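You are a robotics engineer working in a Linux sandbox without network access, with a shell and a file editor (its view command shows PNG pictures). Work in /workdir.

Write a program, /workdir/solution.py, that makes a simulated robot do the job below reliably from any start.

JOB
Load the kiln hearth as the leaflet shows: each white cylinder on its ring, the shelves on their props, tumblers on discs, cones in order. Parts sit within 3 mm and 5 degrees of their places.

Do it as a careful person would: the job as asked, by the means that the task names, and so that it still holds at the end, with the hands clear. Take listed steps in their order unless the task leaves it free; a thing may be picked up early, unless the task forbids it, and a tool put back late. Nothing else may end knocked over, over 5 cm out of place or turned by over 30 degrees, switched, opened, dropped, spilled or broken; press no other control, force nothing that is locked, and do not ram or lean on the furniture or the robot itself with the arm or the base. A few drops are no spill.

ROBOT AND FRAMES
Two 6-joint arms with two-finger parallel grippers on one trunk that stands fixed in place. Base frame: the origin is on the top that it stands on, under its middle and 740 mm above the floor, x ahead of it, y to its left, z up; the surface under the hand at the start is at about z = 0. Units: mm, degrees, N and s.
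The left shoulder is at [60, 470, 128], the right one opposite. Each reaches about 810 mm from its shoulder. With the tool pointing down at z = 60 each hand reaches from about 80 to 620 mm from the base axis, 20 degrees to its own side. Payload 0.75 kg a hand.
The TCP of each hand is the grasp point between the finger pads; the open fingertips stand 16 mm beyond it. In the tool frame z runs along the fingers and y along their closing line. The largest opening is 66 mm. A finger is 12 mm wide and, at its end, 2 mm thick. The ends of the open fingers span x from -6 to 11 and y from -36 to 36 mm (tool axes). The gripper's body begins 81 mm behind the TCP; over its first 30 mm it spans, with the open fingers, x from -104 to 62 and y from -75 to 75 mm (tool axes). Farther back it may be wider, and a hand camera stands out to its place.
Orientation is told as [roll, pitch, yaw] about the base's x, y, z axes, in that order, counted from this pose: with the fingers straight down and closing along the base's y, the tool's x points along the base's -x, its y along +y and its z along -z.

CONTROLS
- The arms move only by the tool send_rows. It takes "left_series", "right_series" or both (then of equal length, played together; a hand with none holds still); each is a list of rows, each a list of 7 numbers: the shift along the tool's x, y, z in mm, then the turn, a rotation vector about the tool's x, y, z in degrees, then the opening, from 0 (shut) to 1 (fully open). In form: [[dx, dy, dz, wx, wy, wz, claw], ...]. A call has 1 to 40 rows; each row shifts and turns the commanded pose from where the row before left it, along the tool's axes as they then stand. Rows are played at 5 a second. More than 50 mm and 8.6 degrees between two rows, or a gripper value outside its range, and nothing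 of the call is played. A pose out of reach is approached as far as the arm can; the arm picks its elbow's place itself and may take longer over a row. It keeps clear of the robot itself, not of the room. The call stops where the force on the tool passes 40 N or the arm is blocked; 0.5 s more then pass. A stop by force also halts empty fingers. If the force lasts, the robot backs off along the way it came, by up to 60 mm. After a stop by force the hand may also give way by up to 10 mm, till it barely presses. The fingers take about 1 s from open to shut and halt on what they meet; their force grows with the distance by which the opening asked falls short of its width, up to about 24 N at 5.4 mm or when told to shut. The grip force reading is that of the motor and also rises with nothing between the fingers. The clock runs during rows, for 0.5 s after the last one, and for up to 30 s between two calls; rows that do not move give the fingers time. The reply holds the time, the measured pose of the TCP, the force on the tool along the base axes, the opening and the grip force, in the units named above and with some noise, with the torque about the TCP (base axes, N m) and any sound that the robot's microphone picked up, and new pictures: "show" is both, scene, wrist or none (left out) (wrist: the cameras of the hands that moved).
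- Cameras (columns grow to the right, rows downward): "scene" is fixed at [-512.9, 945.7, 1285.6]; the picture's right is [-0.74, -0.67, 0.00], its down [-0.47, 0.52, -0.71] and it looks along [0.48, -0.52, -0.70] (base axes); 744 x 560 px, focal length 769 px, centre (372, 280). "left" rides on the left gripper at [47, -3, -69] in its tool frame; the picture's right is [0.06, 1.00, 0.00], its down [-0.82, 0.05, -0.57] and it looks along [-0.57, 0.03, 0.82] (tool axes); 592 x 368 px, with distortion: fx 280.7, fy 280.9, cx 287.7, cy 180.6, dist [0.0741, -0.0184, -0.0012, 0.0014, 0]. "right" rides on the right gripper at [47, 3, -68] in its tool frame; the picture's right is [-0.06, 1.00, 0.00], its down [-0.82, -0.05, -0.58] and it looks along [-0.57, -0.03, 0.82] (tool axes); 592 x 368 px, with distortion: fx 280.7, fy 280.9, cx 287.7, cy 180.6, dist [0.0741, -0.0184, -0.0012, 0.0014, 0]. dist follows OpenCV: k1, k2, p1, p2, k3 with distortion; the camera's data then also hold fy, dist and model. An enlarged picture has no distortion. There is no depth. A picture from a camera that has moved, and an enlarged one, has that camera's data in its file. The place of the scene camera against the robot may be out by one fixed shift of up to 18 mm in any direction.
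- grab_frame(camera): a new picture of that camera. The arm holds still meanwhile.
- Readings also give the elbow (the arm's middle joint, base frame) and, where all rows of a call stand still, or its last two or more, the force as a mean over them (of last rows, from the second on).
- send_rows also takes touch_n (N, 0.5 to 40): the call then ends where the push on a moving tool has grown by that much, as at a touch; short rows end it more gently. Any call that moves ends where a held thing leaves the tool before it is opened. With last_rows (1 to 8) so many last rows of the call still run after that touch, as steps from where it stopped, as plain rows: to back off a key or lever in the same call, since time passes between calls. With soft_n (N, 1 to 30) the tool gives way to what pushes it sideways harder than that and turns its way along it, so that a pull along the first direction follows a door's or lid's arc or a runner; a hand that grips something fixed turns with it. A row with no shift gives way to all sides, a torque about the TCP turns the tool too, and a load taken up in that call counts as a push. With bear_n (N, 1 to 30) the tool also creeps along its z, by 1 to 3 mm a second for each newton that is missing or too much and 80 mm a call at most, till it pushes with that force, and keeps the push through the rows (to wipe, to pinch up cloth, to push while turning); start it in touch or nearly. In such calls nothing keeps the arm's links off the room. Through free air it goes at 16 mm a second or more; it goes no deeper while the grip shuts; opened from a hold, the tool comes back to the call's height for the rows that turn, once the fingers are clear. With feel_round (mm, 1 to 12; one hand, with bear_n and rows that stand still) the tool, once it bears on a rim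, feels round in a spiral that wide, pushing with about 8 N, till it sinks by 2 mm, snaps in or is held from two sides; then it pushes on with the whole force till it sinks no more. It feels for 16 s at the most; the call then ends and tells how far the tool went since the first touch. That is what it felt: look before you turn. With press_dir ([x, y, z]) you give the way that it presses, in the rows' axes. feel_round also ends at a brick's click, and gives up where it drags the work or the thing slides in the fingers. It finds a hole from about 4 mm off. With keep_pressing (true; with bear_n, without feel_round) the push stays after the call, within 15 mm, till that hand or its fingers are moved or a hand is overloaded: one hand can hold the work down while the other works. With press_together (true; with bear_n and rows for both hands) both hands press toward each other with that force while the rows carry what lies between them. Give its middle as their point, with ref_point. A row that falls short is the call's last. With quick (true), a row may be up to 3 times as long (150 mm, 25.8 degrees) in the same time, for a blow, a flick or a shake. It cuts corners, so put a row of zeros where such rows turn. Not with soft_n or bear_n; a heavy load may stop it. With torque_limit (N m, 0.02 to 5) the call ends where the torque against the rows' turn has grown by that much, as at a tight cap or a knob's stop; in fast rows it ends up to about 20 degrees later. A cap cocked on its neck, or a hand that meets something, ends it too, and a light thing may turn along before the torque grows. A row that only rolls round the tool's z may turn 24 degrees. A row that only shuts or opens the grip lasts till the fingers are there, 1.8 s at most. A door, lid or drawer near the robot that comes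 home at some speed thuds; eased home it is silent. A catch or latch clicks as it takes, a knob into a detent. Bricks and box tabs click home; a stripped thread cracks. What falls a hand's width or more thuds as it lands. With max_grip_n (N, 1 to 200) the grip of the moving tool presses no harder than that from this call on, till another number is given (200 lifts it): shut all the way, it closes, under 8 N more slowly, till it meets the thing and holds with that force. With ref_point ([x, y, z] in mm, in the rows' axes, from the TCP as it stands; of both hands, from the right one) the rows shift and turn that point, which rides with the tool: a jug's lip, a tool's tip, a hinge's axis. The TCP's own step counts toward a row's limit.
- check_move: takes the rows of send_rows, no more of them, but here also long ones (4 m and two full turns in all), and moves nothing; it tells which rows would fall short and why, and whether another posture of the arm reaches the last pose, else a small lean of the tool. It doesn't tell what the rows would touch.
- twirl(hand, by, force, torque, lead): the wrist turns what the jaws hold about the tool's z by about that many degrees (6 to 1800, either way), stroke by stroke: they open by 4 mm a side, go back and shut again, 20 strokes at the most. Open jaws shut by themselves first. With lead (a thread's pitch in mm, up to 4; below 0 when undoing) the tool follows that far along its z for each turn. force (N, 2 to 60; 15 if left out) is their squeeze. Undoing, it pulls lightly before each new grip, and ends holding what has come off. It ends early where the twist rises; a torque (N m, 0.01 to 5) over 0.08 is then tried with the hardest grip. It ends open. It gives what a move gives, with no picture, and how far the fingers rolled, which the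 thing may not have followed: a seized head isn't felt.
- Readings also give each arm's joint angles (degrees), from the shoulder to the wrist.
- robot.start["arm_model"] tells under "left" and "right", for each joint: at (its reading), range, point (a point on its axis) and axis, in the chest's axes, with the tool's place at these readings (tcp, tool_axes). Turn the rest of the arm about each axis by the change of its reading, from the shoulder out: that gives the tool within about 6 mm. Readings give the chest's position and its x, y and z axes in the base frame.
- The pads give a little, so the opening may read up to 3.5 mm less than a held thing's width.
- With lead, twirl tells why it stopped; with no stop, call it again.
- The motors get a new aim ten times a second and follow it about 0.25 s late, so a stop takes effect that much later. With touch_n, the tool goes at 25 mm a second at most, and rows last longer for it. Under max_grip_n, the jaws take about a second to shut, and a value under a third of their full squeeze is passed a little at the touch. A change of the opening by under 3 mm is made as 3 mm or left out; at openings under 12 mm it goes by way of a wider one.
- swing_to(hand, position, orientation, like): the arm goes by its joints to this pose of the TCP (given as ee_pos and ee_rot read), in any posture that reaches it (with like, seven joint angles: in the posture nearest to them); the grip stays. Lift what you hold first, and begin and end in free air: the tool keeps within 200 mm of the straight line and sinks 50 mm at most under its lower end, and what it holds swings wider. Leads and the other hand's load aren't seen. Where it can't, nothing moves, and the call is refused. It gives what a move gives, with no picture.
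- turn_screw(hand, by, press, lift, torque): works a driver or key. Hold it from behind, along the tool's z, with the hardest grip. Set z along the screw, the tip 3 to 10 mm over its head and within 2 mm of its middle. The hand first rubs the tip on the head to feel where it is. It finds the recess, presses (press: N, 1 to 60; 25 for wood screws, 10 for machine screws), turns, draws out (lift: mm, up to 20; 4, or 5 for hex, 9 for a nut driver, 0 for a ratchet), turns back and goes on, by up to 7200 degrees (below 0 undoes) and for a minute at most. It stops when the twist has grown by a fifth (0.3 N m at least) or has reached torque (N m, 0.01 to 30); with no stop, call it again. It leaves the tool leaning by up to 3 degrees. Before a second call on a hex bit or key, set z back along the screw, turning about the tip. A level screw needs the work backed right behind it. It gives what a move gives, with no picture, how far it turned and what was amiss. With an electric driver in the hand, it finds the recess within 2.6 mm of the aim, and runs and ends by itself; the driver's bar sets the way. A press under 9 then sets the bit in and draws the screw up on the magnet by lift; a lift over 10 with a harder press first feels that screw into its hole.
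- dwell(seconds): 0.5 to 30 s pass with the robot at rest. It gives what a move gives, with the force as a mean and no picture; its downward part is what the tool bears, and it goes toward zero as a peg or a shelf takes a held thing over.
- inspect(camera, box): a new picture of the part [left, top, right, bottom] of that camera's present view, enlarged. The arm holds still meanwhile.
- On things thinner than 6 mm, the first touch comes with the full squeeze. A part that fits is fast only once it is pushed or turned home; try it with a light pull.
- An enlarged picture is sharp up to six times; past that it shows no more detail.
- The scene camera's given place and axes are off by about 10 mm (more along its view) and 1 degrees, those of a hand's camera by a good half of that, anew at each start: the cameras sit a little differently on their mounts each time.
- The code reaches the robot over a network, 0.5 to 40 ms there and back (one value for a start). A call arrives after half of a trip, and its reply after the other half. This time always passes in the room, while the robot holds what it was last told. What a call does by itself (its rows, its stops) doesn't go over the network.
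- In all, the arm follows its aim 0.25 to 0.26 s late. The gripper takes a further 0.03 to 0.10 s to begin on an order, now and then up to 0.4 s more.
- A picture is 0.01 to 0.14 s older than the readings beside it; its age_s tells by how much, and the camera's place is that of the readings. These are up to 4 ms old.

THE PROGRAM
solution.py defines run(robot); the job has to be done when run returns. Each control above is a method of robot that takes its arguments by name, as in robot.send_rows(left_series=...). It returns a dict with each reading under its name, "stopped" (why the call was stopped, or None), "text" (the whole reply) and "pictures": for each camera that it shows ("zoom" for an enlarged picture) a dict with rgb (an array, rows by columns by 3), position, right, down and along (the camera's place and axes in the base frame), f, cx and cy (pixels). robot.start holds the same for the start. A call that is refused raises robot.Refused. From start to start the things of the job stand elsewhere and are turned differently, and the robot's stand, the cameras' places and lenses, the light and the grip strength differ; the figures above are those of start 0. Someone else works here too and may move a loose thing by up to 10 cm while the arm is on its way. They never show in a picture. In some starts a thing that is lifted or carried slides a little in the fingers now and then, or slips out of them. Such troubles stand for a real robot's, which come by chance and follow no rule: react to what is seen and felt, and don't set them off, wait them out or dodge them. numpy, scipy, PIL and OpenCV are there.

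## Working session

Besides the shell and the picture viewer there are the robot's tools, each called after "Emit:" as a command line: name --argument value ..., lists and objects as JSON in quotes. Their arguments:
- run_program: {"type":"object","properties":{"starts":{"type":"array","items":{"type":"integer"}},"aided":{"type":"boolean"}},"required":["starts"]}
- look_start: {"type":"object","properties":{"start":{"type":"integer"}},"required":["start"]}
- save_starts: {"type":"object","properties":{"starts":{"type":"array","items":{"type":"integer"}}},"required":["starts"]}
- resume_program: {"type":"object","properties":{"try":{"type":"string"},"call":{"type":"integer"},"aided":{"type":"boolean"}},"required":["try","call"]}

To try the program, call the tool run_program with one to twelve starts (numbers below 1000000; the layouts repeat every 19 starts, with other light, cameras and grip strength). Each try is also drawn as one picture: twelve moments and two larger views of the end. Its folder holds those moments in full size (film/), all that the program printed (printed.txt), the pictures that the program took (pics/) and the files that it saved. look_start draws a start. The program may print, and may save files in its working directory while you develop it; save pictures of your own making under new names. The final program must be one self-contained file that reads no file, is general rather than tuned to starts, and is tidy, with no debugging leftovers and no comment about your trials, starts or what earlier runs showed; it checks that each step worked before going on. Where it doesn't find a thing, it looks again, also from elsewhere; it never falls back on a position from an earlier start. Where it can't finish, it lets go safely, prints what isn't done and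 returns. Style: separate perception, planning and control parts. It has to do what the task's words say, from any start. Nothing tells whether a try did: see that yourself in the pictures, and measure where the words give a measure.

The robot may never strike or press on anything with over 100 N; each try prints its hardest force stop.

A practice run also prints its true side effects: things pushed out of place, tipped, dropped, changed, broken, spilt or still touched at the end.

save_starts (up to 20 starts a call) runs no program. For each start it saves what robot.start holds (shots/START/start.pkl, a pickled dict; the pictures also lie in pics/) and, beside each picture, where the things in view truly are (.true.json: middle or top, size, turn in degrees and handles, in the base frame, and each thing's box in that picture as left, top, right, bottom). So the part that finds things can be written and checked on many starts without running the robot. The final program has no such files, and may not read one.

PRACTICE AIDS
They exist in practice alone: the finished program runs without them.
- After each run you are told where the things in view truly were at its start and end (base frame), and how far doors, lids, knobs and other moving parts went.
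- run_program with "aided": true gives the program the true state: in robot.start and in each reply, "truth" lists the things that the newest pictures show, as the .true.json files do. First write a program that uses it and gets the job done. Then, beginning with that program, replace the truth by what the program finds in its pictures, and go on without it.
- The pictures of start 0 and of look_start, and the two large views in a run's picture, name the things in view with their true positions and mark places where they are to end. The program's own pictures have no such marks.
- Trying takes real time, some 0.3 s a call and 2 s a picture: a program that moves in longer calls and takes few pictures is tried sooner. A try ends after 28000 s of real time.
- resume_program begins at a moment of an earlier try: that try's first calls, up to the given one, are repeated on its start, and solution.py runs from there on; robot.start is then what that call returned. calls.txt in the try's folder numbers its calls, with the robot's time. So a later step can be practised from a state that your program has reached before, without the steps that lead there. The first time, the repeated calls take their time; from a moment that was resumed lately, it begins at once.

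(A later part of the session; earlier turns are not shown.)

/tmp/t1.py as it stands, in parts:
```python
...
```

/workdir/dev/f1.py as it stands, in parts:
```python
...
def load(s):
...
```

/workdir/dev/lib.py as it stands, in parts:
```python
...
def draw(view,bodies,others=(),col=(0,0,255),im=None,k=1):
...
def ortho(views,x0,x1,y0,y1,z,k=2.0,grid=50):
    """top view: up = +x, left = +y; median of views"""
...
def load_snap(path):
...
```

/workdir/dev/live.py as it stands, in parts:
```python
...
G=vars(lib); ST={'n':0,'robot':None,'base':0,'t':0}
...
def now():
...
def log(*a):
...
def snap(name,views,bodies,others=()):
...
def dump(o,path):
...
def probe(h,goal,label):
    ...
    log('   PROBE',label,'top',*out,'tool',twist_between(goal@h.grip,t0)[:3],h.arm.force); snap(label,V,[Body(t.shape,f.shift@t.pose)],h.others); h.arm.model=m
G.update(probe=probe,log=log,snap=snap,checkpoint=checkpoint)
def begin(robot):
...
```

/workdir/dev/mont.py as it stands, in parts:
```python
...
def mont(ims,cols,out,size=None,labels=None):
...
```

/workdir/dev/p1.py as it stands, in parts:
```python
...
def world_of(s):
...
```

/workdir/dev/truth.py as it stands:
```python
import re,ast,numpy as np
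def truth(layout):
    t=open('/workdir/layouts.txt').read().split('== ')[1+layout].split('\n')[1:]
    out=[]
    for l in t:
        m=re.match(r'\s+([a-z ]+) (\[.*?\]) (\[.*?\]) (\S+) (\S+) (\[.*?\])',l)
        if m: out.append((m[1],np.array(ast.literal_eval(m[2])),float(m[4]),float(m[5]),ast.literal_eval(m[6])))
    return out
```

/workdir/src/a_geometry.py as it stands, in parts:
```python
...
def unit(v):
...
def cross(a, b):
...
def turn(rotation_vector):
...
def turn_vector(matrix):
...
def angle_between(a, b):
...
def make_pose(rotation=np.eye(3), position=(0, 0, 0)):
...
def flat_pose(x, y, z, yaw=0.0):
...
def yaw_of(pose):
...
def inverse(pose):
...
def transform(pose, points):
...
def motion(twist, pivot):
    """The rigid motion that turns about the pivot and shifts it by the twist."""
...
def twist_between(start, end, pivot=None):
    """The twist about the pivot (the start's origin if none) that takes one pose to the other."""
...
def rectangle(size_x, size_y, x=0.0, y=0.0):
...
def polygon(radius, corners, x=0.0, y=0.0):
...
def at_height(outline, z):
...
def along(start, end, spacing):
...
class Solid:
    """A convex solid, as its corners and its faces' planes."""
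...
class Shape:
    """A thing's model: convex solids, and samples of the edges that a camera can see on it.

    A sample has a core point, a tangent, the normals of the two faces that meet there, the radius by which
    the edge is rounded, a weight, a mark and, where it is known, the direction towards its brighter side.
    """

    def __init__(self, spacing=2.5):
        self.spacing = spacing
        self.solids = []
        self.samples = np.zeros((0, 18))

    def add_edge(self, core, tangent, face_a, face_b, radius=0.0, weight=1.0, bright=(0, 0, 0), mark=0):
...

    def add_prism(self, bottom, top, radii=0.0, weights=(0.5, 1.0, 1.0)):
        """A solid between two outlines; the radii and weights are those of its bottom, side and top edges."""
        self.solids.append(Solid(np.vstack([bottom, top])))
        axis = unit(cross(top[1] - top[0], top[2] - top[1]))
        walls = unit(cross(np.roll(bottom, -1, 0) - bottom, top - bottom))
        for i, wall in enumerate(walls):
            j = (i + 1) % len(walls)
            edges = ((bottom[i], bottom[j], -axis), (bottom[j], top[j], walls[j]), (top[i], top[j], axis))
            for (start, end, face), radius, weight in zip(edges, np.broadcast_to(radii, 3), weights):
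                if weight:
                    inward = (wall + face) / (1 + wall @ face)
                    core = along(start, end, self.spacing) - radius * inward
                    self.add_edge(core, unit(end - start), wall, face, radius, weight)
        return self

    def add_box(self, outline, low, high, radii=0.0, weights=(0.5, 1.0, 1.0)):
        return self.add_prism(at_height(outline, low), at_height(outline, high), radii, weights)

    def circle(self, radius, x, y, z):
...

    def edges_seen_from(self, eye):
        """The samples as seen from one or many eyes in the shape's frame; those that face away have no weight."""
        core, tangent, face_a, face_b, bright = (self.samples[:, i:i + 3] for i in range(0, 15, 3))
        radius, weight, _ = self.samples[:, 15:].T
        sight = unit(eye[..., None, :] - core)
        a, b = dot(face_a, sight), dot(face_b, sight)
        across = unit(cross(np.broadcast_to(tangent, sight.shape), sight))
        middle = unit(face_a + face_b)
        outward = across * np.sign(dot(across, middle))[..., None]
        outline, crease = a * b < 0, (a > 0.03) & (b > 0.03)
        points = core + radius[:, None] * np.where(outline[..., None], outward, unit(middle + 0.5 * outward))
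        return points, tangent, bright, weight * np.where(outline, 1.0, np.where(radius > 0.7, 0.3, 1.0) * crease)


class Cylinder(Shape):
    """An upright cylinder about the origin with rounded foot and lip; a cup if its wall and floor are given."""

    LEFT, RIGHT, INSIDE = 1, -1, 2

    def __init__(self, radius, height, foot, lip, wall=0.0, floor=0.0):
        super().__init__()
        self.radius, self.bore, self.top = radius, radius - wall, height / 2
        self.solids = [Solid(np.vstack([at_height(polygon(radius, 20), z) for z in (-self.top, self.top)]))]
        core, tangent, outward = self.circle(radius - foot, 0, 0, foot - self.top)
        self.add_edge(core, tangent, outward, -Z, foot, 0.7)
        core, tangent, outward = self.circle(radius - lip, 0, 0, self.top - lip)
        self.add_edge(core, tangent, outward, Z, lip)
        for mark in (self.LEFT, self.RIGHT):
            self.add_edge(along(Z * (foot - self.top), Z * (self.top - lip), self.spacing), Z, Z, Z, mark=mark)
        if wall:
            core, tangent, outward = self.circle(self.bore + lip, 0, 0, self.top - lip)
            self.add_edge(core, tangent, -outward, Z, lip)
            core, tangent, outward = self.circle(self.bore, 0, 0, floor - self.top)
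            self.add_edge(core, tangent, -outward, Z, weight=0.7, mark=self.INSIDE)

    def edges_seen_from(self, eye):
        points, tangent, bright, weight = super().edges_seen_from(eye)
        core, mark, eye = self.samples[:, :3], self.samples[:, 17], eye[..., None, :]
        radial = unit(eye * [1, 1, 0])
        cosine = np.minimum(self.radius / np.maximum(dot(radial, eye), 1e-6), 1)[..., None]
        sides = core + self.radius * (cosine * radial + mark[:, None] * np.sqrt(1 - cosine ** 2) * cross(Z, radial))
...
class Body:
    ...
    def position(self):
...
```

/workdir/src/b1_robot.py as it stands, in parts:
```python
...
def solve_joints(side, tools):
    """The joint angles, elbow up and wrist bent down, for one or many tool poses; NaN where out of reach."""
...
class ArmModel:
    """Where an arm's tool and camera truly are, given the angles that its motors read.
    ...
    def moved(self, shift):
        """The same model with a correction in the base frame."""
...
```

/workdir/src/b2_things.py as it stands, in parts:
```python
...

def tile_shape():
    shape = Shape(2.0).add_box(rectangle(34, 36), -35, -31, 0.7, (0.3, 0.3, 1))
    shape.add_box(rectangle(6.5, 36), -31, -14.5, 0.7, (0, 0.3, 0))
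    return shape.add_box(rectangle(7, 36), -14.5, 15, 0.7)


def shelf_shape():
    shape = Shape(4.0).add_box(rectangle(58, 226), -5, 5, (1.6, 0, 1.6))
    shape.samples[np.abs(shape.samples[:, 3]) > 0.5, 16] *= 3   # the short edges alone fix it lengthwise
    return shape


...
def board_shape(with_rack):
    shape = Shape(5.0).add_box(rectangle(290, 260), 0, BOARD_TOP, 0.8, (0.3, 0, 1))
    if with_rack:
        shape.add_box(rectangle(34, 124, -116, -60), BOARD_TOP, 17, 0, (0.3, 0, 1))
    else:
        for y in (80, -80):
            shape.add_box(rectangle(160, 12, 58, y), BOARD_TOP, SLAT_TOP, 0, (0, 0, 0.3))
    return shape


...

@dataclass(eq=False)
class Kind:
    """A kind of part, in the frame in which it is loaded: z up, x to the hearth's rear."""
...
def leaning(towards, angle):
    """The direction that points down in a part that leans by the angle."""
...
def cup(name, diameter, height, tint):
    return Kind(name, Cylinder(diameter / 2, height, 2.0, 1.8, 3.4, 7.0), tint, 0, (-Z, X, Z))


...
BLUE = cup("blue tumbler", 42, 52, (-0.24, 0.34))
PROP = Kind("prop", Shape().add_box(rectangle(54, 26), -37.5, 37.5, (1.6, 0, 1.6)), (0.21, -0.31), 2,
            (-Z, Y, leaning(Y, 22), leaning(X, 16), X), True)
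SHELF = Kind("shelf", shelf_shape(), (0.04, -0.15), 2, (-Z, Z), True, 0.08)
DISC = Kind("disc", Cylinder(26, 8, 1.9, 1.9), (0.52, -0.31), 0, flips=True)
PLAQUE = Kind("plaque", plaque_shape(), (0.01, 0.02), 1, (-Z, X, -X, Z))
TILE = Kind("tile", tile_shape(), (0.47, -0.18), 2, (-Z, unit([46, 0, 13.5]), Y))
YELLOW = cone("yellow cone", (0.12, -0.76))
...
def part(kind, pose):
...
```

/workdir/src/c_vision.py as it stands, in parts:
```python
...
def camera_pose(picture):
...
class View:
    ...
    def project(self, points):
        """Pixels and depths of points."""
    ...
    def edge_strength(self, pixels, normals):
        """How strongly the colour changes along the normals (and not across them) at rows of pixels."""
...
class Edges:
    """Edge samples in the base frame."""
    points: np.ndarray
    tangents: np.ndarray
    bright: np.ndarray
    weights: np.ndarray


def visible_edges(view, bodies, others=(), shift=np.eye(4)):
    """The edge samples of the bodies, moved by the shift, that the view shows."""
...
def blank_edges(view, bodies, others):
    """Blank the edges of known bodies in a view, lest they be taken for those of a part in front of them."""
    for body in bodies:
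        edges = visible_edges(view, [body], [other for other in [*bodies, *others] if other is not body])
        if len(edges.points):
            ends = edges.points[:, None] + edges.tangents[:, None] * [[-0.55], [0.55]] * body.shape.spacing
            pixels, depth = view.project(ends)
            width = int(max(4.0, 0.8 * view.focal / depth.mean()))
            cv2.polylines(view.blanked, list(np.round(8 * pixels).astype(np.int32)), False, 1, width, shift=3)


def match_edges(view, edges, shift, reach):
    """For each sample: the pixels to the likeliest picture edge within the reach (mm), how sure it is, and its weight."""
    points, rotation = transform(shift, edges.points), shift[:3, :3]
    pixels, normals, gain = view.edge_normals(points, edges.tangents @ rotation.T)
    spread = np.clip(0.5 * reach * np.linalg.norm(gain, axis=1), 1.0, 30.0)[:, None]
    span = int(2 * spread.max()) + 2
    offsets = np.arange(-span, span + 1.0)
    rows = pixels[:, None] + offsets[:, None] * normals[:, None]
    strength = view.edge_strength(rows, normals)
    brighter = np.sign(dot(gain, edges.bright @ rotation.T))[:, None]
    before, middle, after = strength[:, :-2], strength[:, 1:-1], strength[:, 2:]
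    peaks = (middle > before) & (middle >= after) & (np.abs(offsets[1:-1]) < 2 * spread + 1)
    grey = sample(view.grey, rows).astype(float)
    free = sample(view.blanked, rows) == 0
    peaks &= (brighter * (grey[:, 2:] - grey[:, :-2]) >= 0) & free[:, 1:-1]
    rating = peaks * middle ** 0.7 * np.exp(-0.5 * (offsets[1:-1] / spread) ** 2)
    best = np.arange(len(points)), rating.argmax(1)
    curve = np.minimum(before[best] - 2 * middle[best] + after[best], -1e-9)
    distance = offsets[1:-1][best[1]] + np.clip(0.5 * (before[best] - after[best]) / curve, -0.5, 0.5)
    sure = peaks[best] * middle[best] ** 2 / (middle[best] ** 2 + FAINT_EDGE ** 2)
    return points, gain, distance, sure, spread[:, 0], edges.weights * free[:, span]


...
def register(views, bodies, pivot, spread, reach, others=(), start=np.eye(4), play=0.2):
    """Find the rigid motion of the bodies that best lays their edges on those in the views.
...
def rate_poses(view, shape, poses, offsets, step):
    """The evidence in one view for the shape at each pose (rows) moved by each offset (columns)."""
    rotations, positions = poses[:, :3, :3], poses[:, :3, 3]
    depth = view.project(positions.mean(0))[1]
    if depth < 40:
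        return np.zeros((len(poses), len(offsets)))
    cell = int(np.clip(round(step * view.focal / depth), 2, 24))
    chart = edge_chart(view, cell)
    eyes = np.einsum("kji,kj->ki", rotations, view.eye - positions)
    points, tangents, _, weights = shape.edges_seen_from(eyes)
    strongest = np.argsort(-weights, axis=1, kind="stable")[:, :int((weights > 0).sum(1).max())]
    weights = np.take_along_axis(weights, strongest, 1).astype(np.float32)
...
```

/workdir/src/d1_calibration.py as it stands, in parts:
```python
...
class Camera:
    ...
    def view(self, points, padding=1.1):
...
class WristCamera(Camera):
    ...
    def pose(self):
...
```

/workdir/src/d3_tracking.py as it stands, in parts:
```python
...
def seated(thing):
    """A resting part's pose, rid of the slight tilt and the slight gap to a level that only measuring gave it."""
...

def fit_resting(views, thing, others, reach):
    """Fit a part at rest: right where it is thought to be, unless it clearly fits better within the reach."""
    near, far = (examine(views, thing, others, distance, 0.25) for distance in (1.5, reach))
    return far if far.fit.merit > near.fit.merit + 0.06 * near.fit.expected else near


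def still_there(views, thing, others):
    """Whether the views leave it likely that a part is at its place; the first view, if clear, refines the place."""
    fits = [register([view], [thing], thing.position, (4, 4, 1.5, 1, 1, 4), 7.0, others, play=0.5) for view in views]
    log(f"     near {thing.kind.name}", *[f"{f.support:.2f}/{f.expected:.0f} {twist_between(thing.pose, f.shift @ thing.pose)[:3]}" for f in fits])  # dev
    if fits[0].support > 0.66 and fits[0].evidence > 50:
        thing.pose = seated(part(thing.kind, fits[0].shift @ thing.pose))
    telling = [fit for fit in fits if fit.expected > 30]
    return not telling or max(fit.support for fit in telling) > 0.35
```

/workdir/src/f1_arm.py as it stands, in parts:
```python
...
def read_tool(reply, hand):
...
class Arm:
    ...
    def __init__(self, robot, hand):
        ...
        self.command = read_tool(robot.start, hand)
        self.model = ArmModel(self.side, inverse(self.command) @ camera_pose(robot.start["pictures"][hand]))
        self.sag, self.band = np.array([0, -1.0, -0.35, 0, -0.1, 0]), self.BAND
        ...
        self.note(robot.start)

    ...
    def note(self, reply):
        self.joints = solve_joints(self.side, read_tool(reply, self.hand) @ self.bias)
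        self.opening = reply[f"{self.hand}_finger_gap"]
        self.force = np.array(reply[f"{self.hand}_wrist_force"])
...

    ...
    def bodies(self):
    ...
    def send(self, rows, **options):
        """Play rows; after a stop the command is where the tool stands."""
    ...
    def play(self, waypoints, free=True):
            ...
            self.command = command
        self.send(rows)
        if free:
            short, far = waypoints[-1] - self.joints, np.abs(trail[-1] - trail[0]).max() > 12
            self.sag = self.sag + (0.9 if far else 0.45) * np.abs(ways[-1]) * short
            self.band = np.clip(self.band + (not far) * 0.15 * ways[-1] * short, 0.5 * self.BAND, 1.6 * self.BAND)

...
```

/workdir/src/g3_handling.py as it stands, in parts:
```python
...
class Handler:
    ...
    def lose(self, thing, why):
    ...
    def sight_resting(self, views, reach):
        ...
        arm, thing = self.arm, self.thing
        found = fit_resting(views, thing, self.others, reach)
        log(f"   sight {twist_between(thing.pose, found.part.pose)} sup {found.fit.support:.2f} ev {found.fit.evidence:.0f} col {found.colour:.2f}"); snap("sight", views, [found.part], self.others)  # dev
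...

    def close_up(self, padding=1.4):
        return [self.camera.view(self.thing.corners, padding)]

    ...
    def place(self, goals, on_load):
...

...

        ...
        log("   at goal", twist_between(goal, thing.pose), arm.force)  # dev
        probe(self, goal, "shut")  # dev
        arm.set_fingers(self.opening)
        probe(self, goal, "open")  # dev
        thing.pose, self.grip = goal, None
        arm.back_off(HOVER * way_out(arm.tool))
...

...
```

View /workdir/pics/m.png

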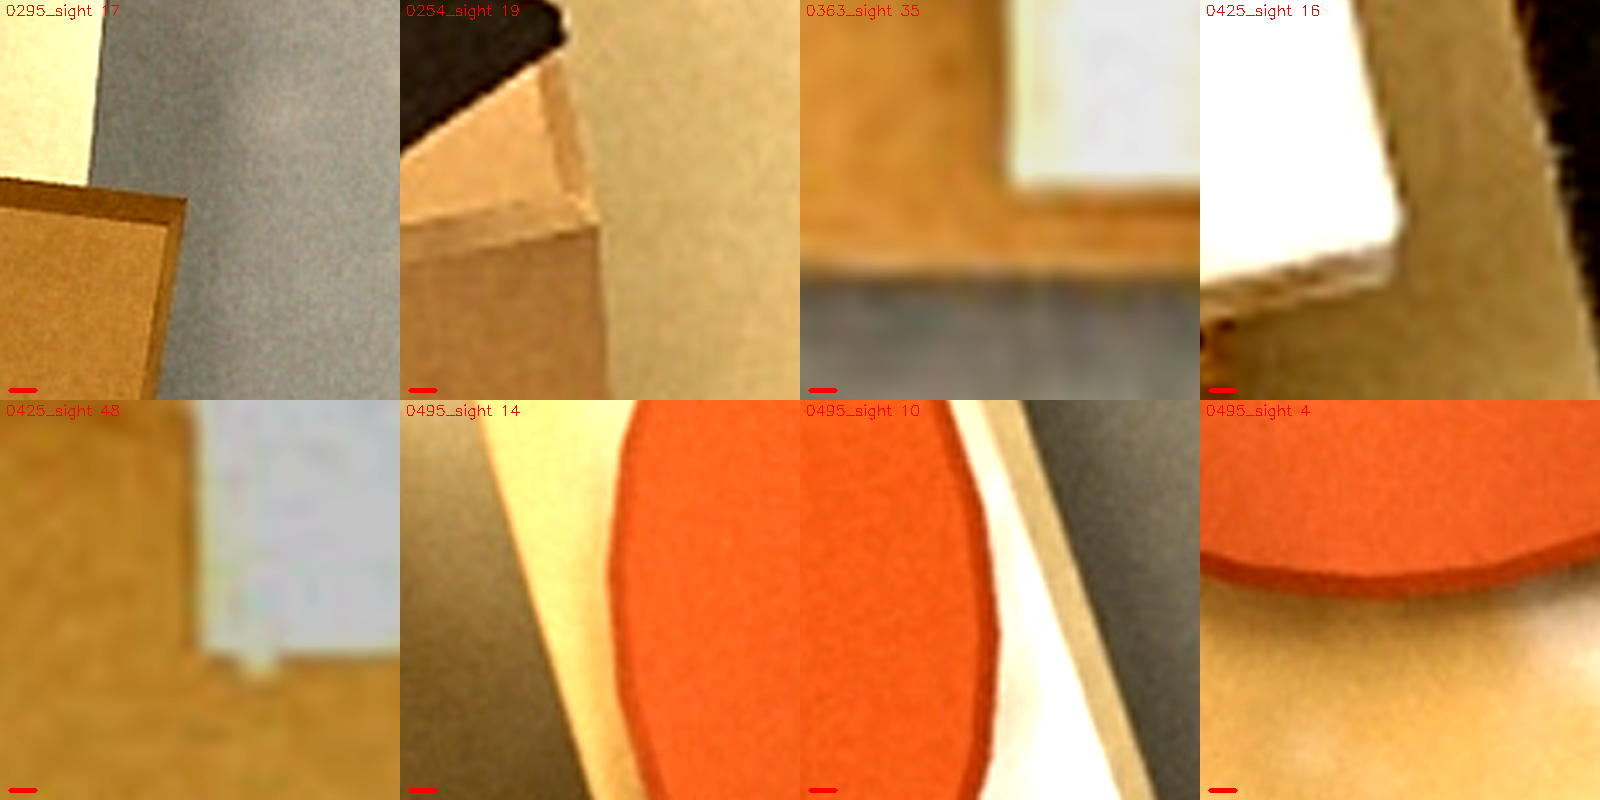

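```bash
cd /workdir && cat > dev/ed.py <<'E'
def sub(f,a,b,n=1):
    f=f if f[0]=='/' else __import__('glob').glob(f'/workdir/src/{f}*')[0]
    s=open(f).read(); assert s.count(a)>=1,(f,a); open(f,'w').write(s.replace(a,b) if n==0 else s.replace(a,b,n))
def between(f,a,b,new):
    """replace from the start of a up to (not including) b; b=None: to the end"""
    f=f if f[0]=='/' else __import__('glob').glob(f'/workdir/src/{f}*')[0]
    s=open(f).read(); i=s.index(a); j=len(s) if b is None else s.index(b,i+1); open(f,'w').write(s[:i]+new+s[j:])
E
cd dev && python3 - <<'E'
from ed import *
between('a_','''    A sample has a core point''','''    def __init__(self, spacing''','''    A sample has a core point, a tangent, the normals of the two faces that meet there, the width by which the
    edge is chamfered or rounded, a weight, a mark and, where it is known, the direction towards its brighter side.
    """

    LEFT, RIGHT, INSIDE, ROUND = 1, -1, 2, 3

''')
sub('a_','''radii=0.0, weights=(0.5, 1.0, 1.0)):
        """A solid between two outlines; the radii and weights are those of its bottom, side and top edges."""''','''chamfers=0.0, weights=(0.5, 1.0, 1.0)):
        """A solid between two outlines; the chamfers and weights are those of its bottom, side and top edges."""''')
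sub('a_','np.broadcast_to(radii, 3)','np.broadcast_to(chamfers, 3)')
sub('a_','''high, radii=0.0, weights=(0.5, 1.0, 1.0)):
        return self.add_prism(at_height(outline, low), at_height(outline, high), radii, weights)''','''high, chamfers=0.0, weights=(0.5, 1.0, 1.0)):
        return self.add_prism(at_height(outline, low), at_height(outline, high), chamfers, weights)''')
between('a_','''    def edges_seen_from(self, eye):
        """The samples''','''@dataclass(eq=False)
class Body''','''    def edges_seen_from(self, eye):
        """The samples as seen from one or many eyes in the shape's frame; those that face away have no weight.

        A chamfer that shows has two edges, which lie by its split on either side of its point.
        """
        core, tangent, face_a, face_b, bright = (self.samples[:, i:i + 3] for i in range(0, 15, 3))
        radius, weight, is_round = self.samples[:, 15:16], self.samples[:, 16], self.samples[:, 17] == self.ROUND
        sight, middle = unit(eye[..., None, :] - core), unit(face_a + face_b)
        a, b = dot(face_a, sight), dot(face_b, sight)
        crease = (a > 0) & (b > 0)
        split = radius * (face_a - face_b) / 2 * ((dot(middle, sight) > 0) & ~is_round)[..., None]
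        bulge = np.where((a > b)[..., None], radius * face_a - split, radius * face_b + split)
        if is_round.any():
            across = unit(cross(np.broadcast_to(tangent, sight.shape), sight))
            outward = across * np.sign(dot(across, middle))[..., None]
            bulge = np.where(is_round[:, None], radius * unit(crease[..., None] * middle + 0.5 * outward), bulge)
        showing = np.where(crease, np.where(is_round, 0.3, 1.0), np.clip(np.maximum(a, b) / 0.06, 0, 1))
        return core + bulge, tangent, bright, split, weight * showing


class Cylinder(Shape):
    """An upright cylinder about the origin with chamfers; or, if its wall and floor are given, a rounded cup."""

    def __init__(self, radius, height, foot, lip, wall=0.0, floor=0.0):
        super().__init__()
        self.radius, self.bore, self.top = radius, radius - wall, height / 2
        self.solids = [Solid(np.vstack([at_height(polygon(radius, 20), z) for z in (-self.top, self.top)]))]
        rim = self.ROUND if wall else 0
        core, tangent, outward = self.circle(radius - foot, 0, 0, foot - self.top)
        self.add_edge(core, tangent, outward, -Z, foot, 0.7, mark=rim)
        core, tangent, outward = self.circle(radius - lip, 0, 0, self.top - lip)
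        self.add_edge(core, tangent, outward, Z, lip, mark=rim)
        for mark in (self.LEFT, self.RIGHT):
            self.add_edge(along(Z * (foot - self.top), Z * (self.top - lip), self.spacing), Z, Z, Z, mark=mark)
        if wall:
            core, tangent, outward = self.circle(self.bore + lip, 0, 0, self.top - lip)
            self.add_edge(core, tangent, -outward, Z, lip, mark=rim)
            core, tangent, outward = self.circle(self.bore, 0, 0, floor - self.top)
            self.add_edge(core, tangent, -outward, Z, weight=0.7, mark=self.INSIDE)

    def edges_seen_from(self, eye):
        points, *directions, weight = super().edges_seen_from(eye)
        core, mark, eye = self.samples[:, :3], self.samples[:, 17], eye[..., None, :]
        radial = unit(eye * [1, 1, 0])
        cosine = np.minimum(self.radius / np.maximum(dot(radial, eye), 1e-6), 1)[..., None]
        sides = core + self.radius * (cosine * radial + mark[:, None] * np.sqrt(1 - cosine ** 2) * cross(Z, radial))
        at_mouth = core + (eye - core) * ((self.top - core[:, 2]) / np.maximum(eye[..., 2] - core[:, 2], 1))[..., None]
        through_mouth = np.linalg.norm(at_mouth[..., :2], axis=-1) < self.bore - 0.7
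        weight = np.where(mark == self.INSIDE, weight * through_mouth, weight)
        is_side = np.abs(mark) == 1
        slant = np.clip(5 * (dot(radial, eye) - self.radius) / np.linalg.norm(eye, axis=-1), 0, 1)
        return np.where(is_side[:, None], sides, points), *directions, np.where(is_side, slant, weight)


''')
sub('b2','-5, 5, (1.6, 0, 1.6))','-5, 5, (1, 0, 1))')
sub('b2','37.5, (1.6, 0, 1.6))','37.5, (1, 0, 1))')
sub('b2','Cylinder(26, 8, 1.9, 1.9)','Cylinder(25.96, 8, 1.0, 1.0)')
sub('b2','0, BOARD_TOP, 0.8, (0.3, 0, 1))','0, BOARD_TOP, 0, (0.3, 0, 1))')
sub('c_','''    bright: np.ndarray
    weights''','''    bright: np.ndarray
    splits: np.ndarray
    weights''')
sub('c_','''    strength = view.edge_strength(rows, normals)
''','''    splits = dot(gain, edges.splits @ rotation.T)[:, None]
    if splits.any():
        pair = sum(view.edge_strength(rows + side * (splits * normals)[:, None], normals) for side in (1, -1))
        strength = pair / (1 + np.exp(-0.5 * splits ** 2))
    else:
        strength = view.edge_strength(rows, normals)
''')
sub('c_','points, tangents, _, weights = shape.edges_seen_from(eyes)','points, tangents, _, _, weights = shape.edges_seen_from(eyes)')
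sub('c_','width = int(max(4.0, 0.8 * view.focal / depth.mean()))','width = int(max(4.0, (0.8 + edges.splits.any()) * view.focal / depth.mean()))')
between('d3','def fit_resting','def still_there','''def fit_resting(views, thing, others, reach):
    """Fit a part at rest: as it is thought to lie, unless it clearly fits better farther off or leaning."""
    def fit_with(reach, sink, lean):
        return register(views, [thing], thing.position, (5, 5, sink, lean, lean, 8), reach, others, play=0.25)

    lean = 0.15 if abs(thing.pose[2, 2]) > 0.9999 else 1.0
    best = fit_with(1.5, 1.0, lean)
    for fit, margin in ((fit_with(4.0, 1.0, lean), 0.02), (fit_with(reach, 1.0, lean), 0.05), (fit_with(reach, 3, 6), 0.14)):
        if fit.merit > best.merit + margin * best.expected:
            best = fit
    return best


''')
between('g3','''        found = fit_resting(''','''    def close_up''','''        fit = fit_resting(views, thing, self.others, reach)
        found = part(thing.kind, fit.shift @ thing.pose)
        log(f"   sight {twist_between(thing.pose, found.pose)} sup {fit.support:.2f} ev {fit.evidence:.0f}"); snap("sight", views, [found], self.others)  # dev
        if fit.support < 0.4 and fit.expected > 25:
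            self.lose(thing, "is not where it should be")
        thing.pose = seated(found)
        arm.model = arm.model.moved(make_pose(position=thing.position - found.position))

''')
sub('g3','''        probe(self, goal, "shut")  # dev
''',''); sub('g3','''        probe(self, goal, "open")  # dev
''','')
sub('b1','''PARKS =''','''CAMERA_PLACE = np.array([47.0, -2.8, -68.5])   # the left hand's camera in its tool's frame, as drawn
PARKS =''')
between('f1','''        self.model = ArmModel(''','''        self.opening = reply''','''        mount, drawn = inverse(self.command) @ camera_pose(robot.start["pictures"][hand]), CAMERA_PLACE * [1, self.side, 1]
        if np.linalg.norm(mount[:3, 3] - drawn) < 3:   # the difference is only the reading's error
            mount[:3, 3] = drawn
        self.model = ArmModel(self.side, mount)
        self.sag, self.band = np.array([0, -1.0, -0.35, 0, -0.1, 0]), self.BAND
        self.asked_opening, self.bias = WIDEST, np.zeros(6)
        self.note(robot.start)

    def note_camera(self, picture):
        """The camera's pose is the finer reading; the tool's readings are made to agree with it."""
        tool = camera_pose(picture) @ inverse(self.model.given_mount)
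        self.joints, self.bias = solve_joints(self.side, tool), twist_between(read_tool(self.reply, self.hand), tool)

    def note(self, reply):
        tool = read_tool(reply, self.hand)
        self.joints = solve_joints(self.side, motion(self.bias, tool[:3, 3]) @ tool)
''')
sub('f1','''        self.send(rows)
        if free:
''','''        self.send(rows)
        trace(self, trail, ways, free)  # dev
        if free:
''')
sub('/workdir/dev/live.py','G.update(probe=probe,','''TR=open('trace.pkl','ab')
def trace(arm,trail,ways,free):
    pickle.dump(dict(n=now(),side=arm.side,start=trail[0],goal=trail[-1],rows=len(trail)-3,way=ways[-1],sag=arm.sag,band=arm.band,end=arm.joints,free=free,hold=arm.holding,t=arm.reply['time_s']),TR); TR.flush()
G.update(trace=trace,probe=probe,''')
E
cat > z8.py <<'E'
from lib import *
ims=[]
for n in ['0256','0260','0264','0295','0363','0428','0436','0254']:
    V,B,O=load_snap(f'/workdir/runs/021_start16/snap/{n}_sight.pkl'); b=B[0]
    if n<'0290' and n>'0255':
        if n=='0256': y=yaw_of(b.pose)
        b.pose=flat_pose(298.26,253.46,46.5,y)
    else: b.pose=seated(b)
    f=fit_resting(V,b,O,6); print(n,twist_between(b.pose,f.shift@b.pose),f'{f.support:.2f}'); ims.append(draw(V[0],[Body(b.shape,f.shift@b.pose)],O))
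mont(ims[:3],3,'/workdir/pics/m.png')
E
python3 z8.py; cat ev.sh
```

```text
0256 [-0.51 -0.83 -0.65  0.   -0.01 -0.42] 0.82
0260 [-0.42 -0.81  1.62 -0.05 -0.01 -0.46] 0.89
0264 [-0.38 -0.99 -1.17 -0.02 -0.06 -0.34] 0.86
0295 [ 0.05  0.6   0.18  0.06 -0.01  0.08] 0.62
0363 [ 0.1  -1.37  1.99 -0.   -0.   -0.  ] 0.97
0428 [ 0.04  0.39 -0.71 -0.78 -0.07  0.92] 0.75
0436 [ 0.02 -0.1   0.61 -0.91  0.03  4.37] 0.90
0254 [ 0.08 -0.05 -0.45  0.06 -0.   -0.05] 0.73
export OMP_NUM_THREADS=1; (python f1.py 1 2 3 4 5 6 7 8 > /tmp/a.txt 2>&1 &  python f1.py 0 9 11 12 13 14 15 16 > /tmp/b.txt 2>&1; wait); cat /tmp/a.txt /tmp/b.txt | awk '/hearth/ {printf "%s:",$1; next} /missing|Error|line/ {print; next} {for(i=1;i<=NF;i++){if($i=="sup")s=$(i+1); if($i=="tilt")t=$(i+1); if($i=="col")c=$(i+1)}; if(s<0.66||t>100||c<0.5) print}' | sed 's/array//' | cut -c1-150
```

```bash
cd /workdir/dev && cp -r ../data ../data_bak 2>/dev/null; grep -n "pickle.dump" t1.py | cut -c1-200; sed -i "s#^    pickle.dump({'fix'.*#    old=pickle.load(open(f'/workdir/data/found{s}.pkl','rb')); pickle.dump({**old,'parts':[(c.part.kind.name,c.part.pose) for c in found]},open(f'/workdir/data/found{s}.pkl','wb'))#" f1.py; time bash ev.sh
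```

```text
10:    F['table']=tb.pose; F['clutter']=[c.corners for c in cl]; F['hearth']=H.pose; pickle.dump(F,open(f'/workdir/data/found{s}.pkl','wb'))
1:  missing [] time 0.9 2.8 15.1 436
2:  missing [] time 0.8 2.6 14.1 553
3:  missing [] time 0.8 2.8 15.6 577
4:  missing [] time 0.8 3.3 15.3 587
5:  prop            [195.12 537.28  36.72] tilt 0 sup 0.72 ev 256 col 0.49 ('shelf prop', ([-2.88,  0.28, -1.28]), 0.0)
  prop            [164.3  244.05  13.44] tilt 91 sup 0.70 ev 397 col 0.49 ('shelf prop', ([-3.7 ,  1.05,  0.44]), 90.0)
  purple cone     [ 155.   -363.71    2.78] tilt 93 sup 0.63 ev 482 col 0.93 
  prop            [294.37 225.4   46.15] tilt 1 sup 0.65 ev 464 col 0.68 ('shelf prop', ([-3.63,  0.4 , -0.85]), 0.0)
  missing [] time 0.8 2.9 31.9 598
6:  tile            [ 171.55 -384.81   37.62] tilt 1 sup 0.63 ev 543 col 0.92 
  missing [] time 0.8 2.6 16.1 598
7:  missing [] time 0.8 3.1 15.8 598
8:  tile            [ 265.75 -156.3    46.63] tilt 0 sup 0.64 ev 735 col 0.68 
  missing [] time 0.8 3.1 19.2 598
0:  tile            [ 327.48 -254.23   46.91] tilt 1 sup 0.60 ev 682 col 0.81 
  missing [] time 0.9 2.6 18.4 422
9:  tile            [ 389.4  -441.85   47.21] tilt 1 sup 0.64 ev 155 col 0.97 
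  missing [] time 0.9 2.7 16.4 559
11:  yellow cone     [ 240.17 -355.51   40.63] tilt 0 sup 0.73 ev 150 col 0.47 ('witness cone', ([-1.83,  0.49,  1.63]), 0.0)
  tile            [ 443.49 -570.44   37.4 ] tilt 1 sup 0.62 ev 374 col 0.96 
  missing [] time 0.8 2.9 16.8 566
12:  tile            [ 334.87 -388.97   47.44] tilt 1 sup 0.63 ev 615 col 0.89 
  missing [] time 0.8 2.9 18.3 580
13:  tile            [ 407.11 -625.2    37.1 ] tilt 0 sup 0.64 ev 380 col 0.97 
  missing [] time 0.8 3.3 19.1 591
14:  tile            [ 296.8  -504.07   38.  ] tilt 1 sup 0.58 ev 497 col 0.98 
  missing [] time 0.8 2.8 17.1 592
15:  green tumbler   [ 280.16 -150.77   34.96] tilt 1 sup 0.83 ev 543 col 0.49 ('dipped tumbler', ([-2.84,  1.23, -0.04]), 0.0)
  missing ['tile'] time 0.8 3.5 18.2 592
16:  tile            [ 403.59 -154.86   47.06] tilt 1 sup 0.62 ev 441 col 0.73 
  prop            [209.73 131.2   36.85] tilt 0 sup 0.63 ev 357 col 0.81 ('shelf prop', ([ 4.73,  2.2 , -1.15]), 0.0)
  missing [] time 0.8 3.0 24.8 595
real	3m0.031s
user	5m49.946s
sys	0m1.322s
```

```bash
cd /workdir/dev && cat > z9.py <<'E'
from f1 import *
ims=[]
for s,name in [a.split(':') for a in sys.argv[1:]]:
    S,vs=load(int(s)); F=pickle.load(open(f'/workdir/data_bak/found{s}.pkl','rb')); KN={k.name:k for k in KINDS}
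    P=[part(KN[n],p) for n,p in F['parts']]; t=[p for p in P if p.kind.name.startswith(name)][0]; O=[p for p in P if p is not t]
    for v in showing(vs,t,O,4):
        u,d=v.project(t.position); h=45*v.focal/d; k=200/h
        M=np.array([[k,0,200-u[0]*k],[0,k,200-u[1]*k]]); ims.append(cv2.warpAffine(v.rgb[:,:,::-1],M,(400,400),flags=cv2.INTER_CUBIC))
        e=visible_edges(v,[t],O)
        for q in v.project(e.points)[0][::2]: cv2.circle(ims[-1],tuple(((q-u)*k+200).astype(int).tolist()),1,(255,0,0),-1)
mont(ims,4,'/workdir/pics/m.png')
E
python3 z9.py 15:tile 14:tile
```

```text
(no output)
```

View /workdir/pics/m.png

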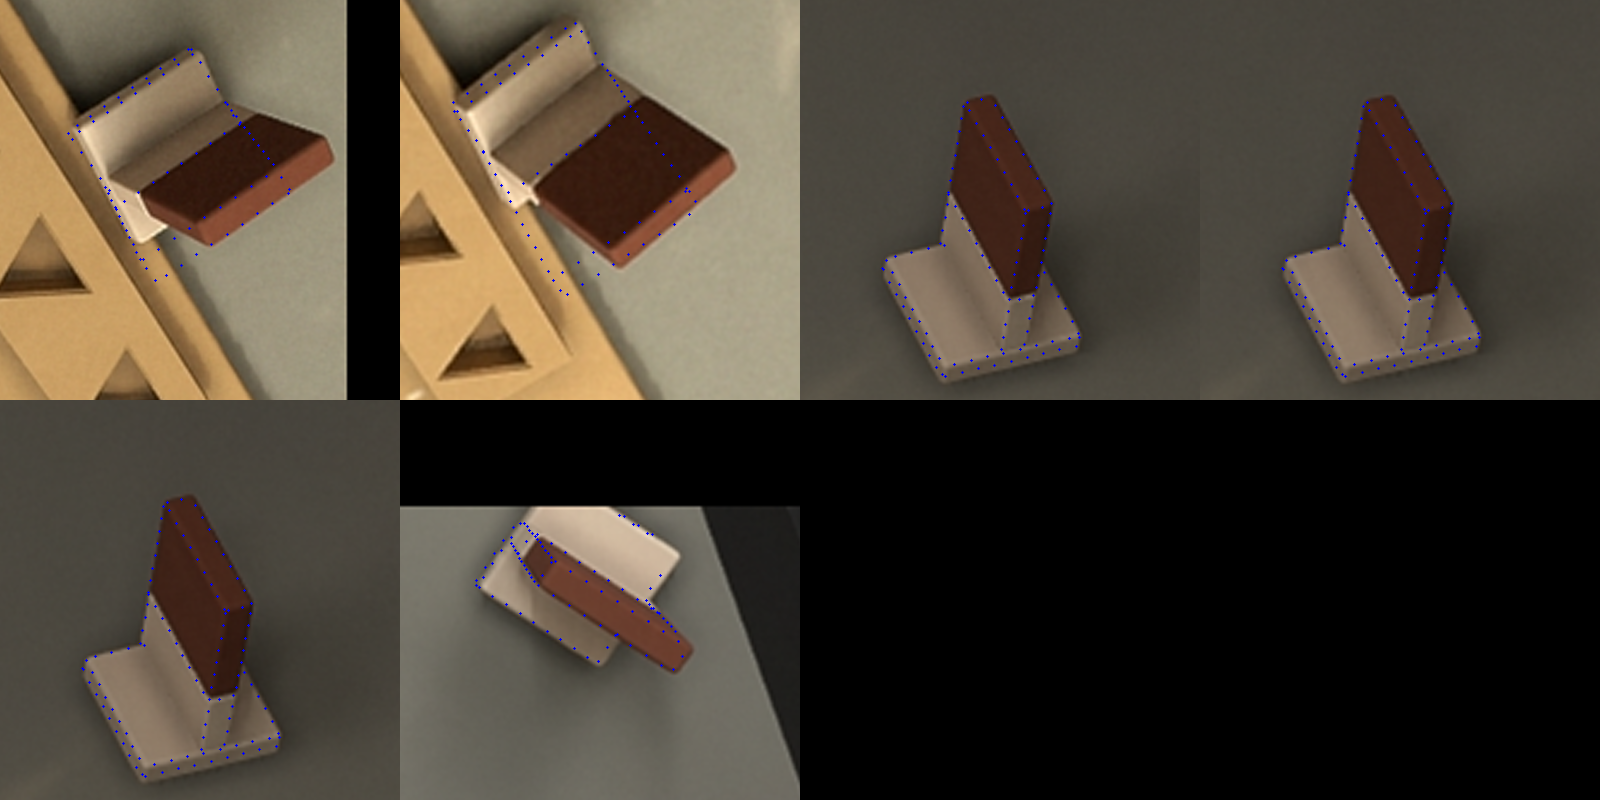

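```bash
cd /workdir/dev && python3 - <<'E'
from ed import *
sub('a_','chamfers=0.0, weights=(0.5, 1.0, 1.0)):\n        """A solid','chamfers=0.0, weights=(0.5, 1.0, 1.0), mark=0):\n        """A solid')
sub('a_','unit(end - start), wall, face, radius, weight)','unit(end - start), wall, face, radius, weight, mark=mark)')
sub('a_','''high, chamfers=0.0, weights=(0.5, 1.0, 1.0)):
        return self.add_prism(at_height(outline, low), at_height(outline, high), chamfers, weights)''','''high, *edges):
        return self.add_prism(at_height(outline, low), at_height(outline, high), *edges)''')
sub('a_','np.where(crease, np.where(is_round, 0.3, 1.0),','np.where(crease, np.where(is_round, np.minimum(0.5 / (radius[:, 0] + 1e-6), 1), 1.0),')
between('b2','def tile_shape','def shelf_shape','''def tile_shape():
    shape = Shape(2.0).add_box(rectangle(34, 36), -35, -31, 0.7, (0.3, 0.3, 1), Shape.ROUND)
    shape.add_box(rectangle(6.5, 36), -31, -14.5, 0.7, (0, 0.3, 0), Shape.ROUND)
    return shape.add_box(rectangle(7, 36), -14.5, 15, 0.7, (0.7, 1, 1), Shape.ROUND)


''')
sub('b2','(-Z, unit([46, 0, 13.5]), Y))','(-Z, unit([46, 0, 13.5]), leaning(Y, 15), leaning(X, 15), Y))')
sub('b2','tint, 0, (-Z, X, Z))','tint, 0, (-Z, X, leaning(X, 15), Z))')
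sub('b2','(0.52, -0.31), 0, flips=True)','(0.52, -0.31), 0, (-Z, Z, leaning(X, 15), leaning(X, 40)), True)')
sub('b2','(-Z, X, -X, Z))','(-Z, X, -X, leaning(X, 18), leaning(-X, 18), Z))')
E
sed -i 's#data_bak/found#data/found#' z9.py; python3 f1.py 15 14 0 | grep -E 'tile|missing'; python3 z9.py 15:tile
```

```text
  tile            [ 188.25 -332.03   42.01] tilt 18 sup 0.71 ev 210 col 0.72 
  missing [] time 0.9 3.4 15.8 401
  tile            [ 296.85 -503.93   37.97] tilt 1 sup 0.68 ev 518 col 0.98 
  missing [] time 0.8 2.6 14.1 550
  tile            [ 327.47 -254.7    47.51] tilt 0 sup 0.69 ev 715 col 0.82 
  missing [] time 0.8 2.8 16.3 569
```

```bash
cd /workdir/dev && cat > o1.py <<'E'
from f1 import *
from p1 import world_of
ims=[]
for a in sys.argv[1:]:
    s,name=a.split(':'); S,vs=load(int(s)); w,arms=world_of(int(s))
    for t in [p for p in w.parts if p.kind.name.startswith(name)][-1:]:
        x,y,z=t.position; im=ortho(vs,x-110,x+110,y-110,y+110,z,2.0); cv2.putText(im,f'{a} {t.position.round()} tilt {angle_between(t.pose[:3,2],Z):.0f}',(5,430),0,.5,(0,0,255)); ims.append(im)
        for b in w.bodies():
            for so in b.shape.solids:
                c=transform(b.pose,so.corners); h=cv2.convexHull(np.column_stack([(y+110-c[:,1])*2,(x+110-c[:,0])*2]).astype(np.int32)); cv2.polylines(im,[h],True,(0,255,0) if isinstance(b,Part) else (255,0,255),1)
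mont(ims,4,'/workdir/pics/m2.png')
E
export OMP_NUM_THREADS=1; (python3 p1.py 0 1 2 3 4 5 6 7 > /tmp/a.txt 2>&1 & python3 p1.py 8 9 11 12 13 14 15 16 > /tmp/b.txt 2>&1; wait); cat /tmp/a.txt /tmp/b.txt | cut -c1-420
```

```text
0 6s [371  50] front left prop:L10/17->[270, 360, 22]
1 5s [ 292 -113] rear right prop:L10/11->[210, 90, 46]; front right prop:L10/12->[200, 110, 46]; yellow cone:R40/40->[340, -460, 39]
2 2s [368  36] plaque:R20/14->[340, -200, 16]
3 3s [364 -68] plaque:R20/40->[430, -300, 16]
4 3s [358 -75] 
5 7s [350  26] narrow cylinder:R10/19->[160, -250, 18]; front left prop:L9/17->[150, 230, 13]; **plaque NONE**; purple cone:R40/47->[270, -240, 39]
6 2s [368  45] 
7 2s [368 -70] 
8 2s [354  35] plaque:R0/11->[320, -310, 16]
9 3s [354 -54] 
11 4s [357 -83] front right prop:L10/12->[250, 140, 46]
12 2s [352  10] **plaque NONE**; yellow cone:R10/81->[250, -210, 12]; yellow cone:R40/37
13 4s [374 -69] front right prop:L10/12->[260, 140, 46]
14 1s [369  34] plaque:R5/11->[280, -200, 16]
15 1s [337  43] **front left prop NONE**; purple cone:R10/10->[380, -180, 39]
16 1s [377  40] 
```

```bash
cd /workdir/dev && sed -i "s/if p.kind.name.startswith(name)\]\[-1:\]/if p.kind.name.startswith(name[:-1])][int(name[-1]):][:1]/" o1.py && python3 - <<'E'
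from p1 import *
w,a=world_of(15); print([(p.position.round(),) for p in w.parts if p.kind is PROP])
E
python3 o1.py 3:plaque0 5:plaque0 12:plaque0 5:purple0 12:yellow0 1:yellow0 15:prop3 15:prop2
```

```text
[(array([258., 256.,  47.]),), (array([155., 282.,  38.]),), (array([288., 447.,  47.]),), (array([222., 517.,  38.]),)]
```

View /workdir/pics/m2.png

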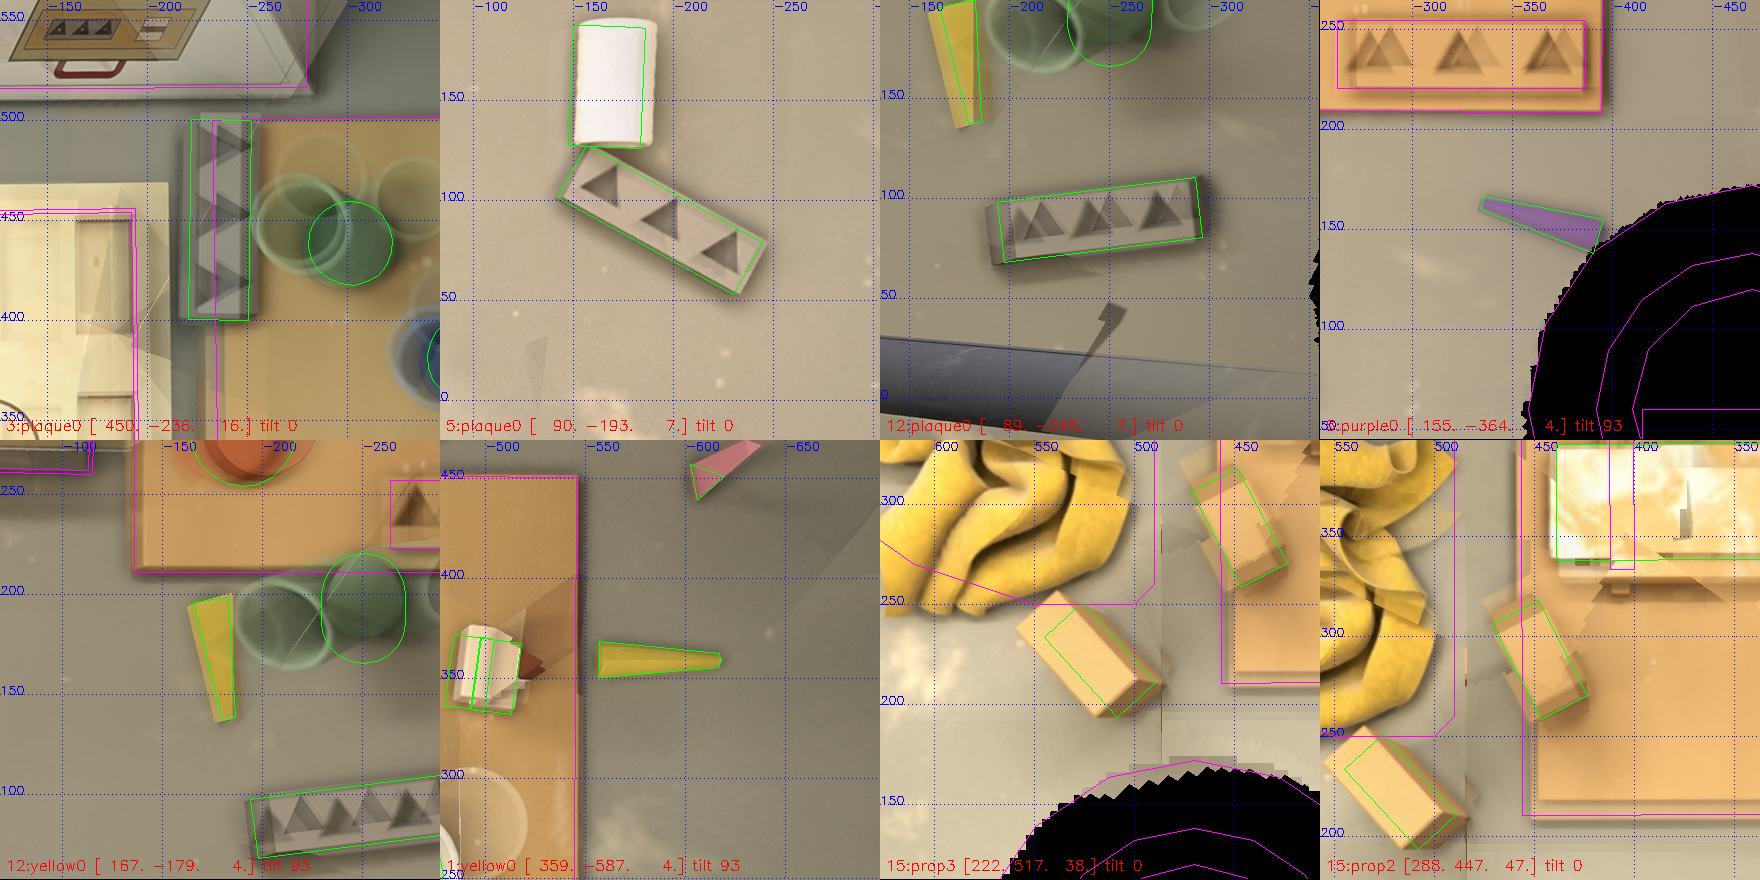

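```bash
cd /workdir && cp solution.py dev/full_stub.py && cat > solution.py <<'E'
import sys; sys.path.insert(0,'/workdir/dev')
from live import *
def run(robot):
    S=robot.start
    print({k:v for k,v in S['arm_model']['right'].items() if k not in('tcp','tool_axes')}.__repr__()[:900])
    for h in ('right',):
      T0=read_tool(S,h); sd=SIDES[h]
      for x,y,z,yaw,ty in ((200,-193,30,0,0),(140,-193,30,0,0),(120,-193,30,0,0),(90,-193,30,0,0),(90,-193,30,90,0),(90,-193,30,-90,0),(90,-193,130,0,0),(90,-245,30,0,0),(90,-245,30,90,0),(110,-245,30,90,0),(90,-100,30,90,0),(90,-100,30,0,0),(75,-27,60,0,0),(90,-193,30,0,15)):
        T=make_pose(turn(Y*ty)@turn(Z*yaw)@np.diag([-1.,1,-1]),(x,y,z)); d=inverse(T0)@T
        r=robot.check_move(**{h+'_series':[[*d[:3,3].tolist(),*turn_vector(d[:3,:3]).tolist(),1]]})
        print(x,y,z,yaw,solve_joints(sd,T).round(),r['text'][:210].replace('\n',' '))
E
```

```text
(no output)
```

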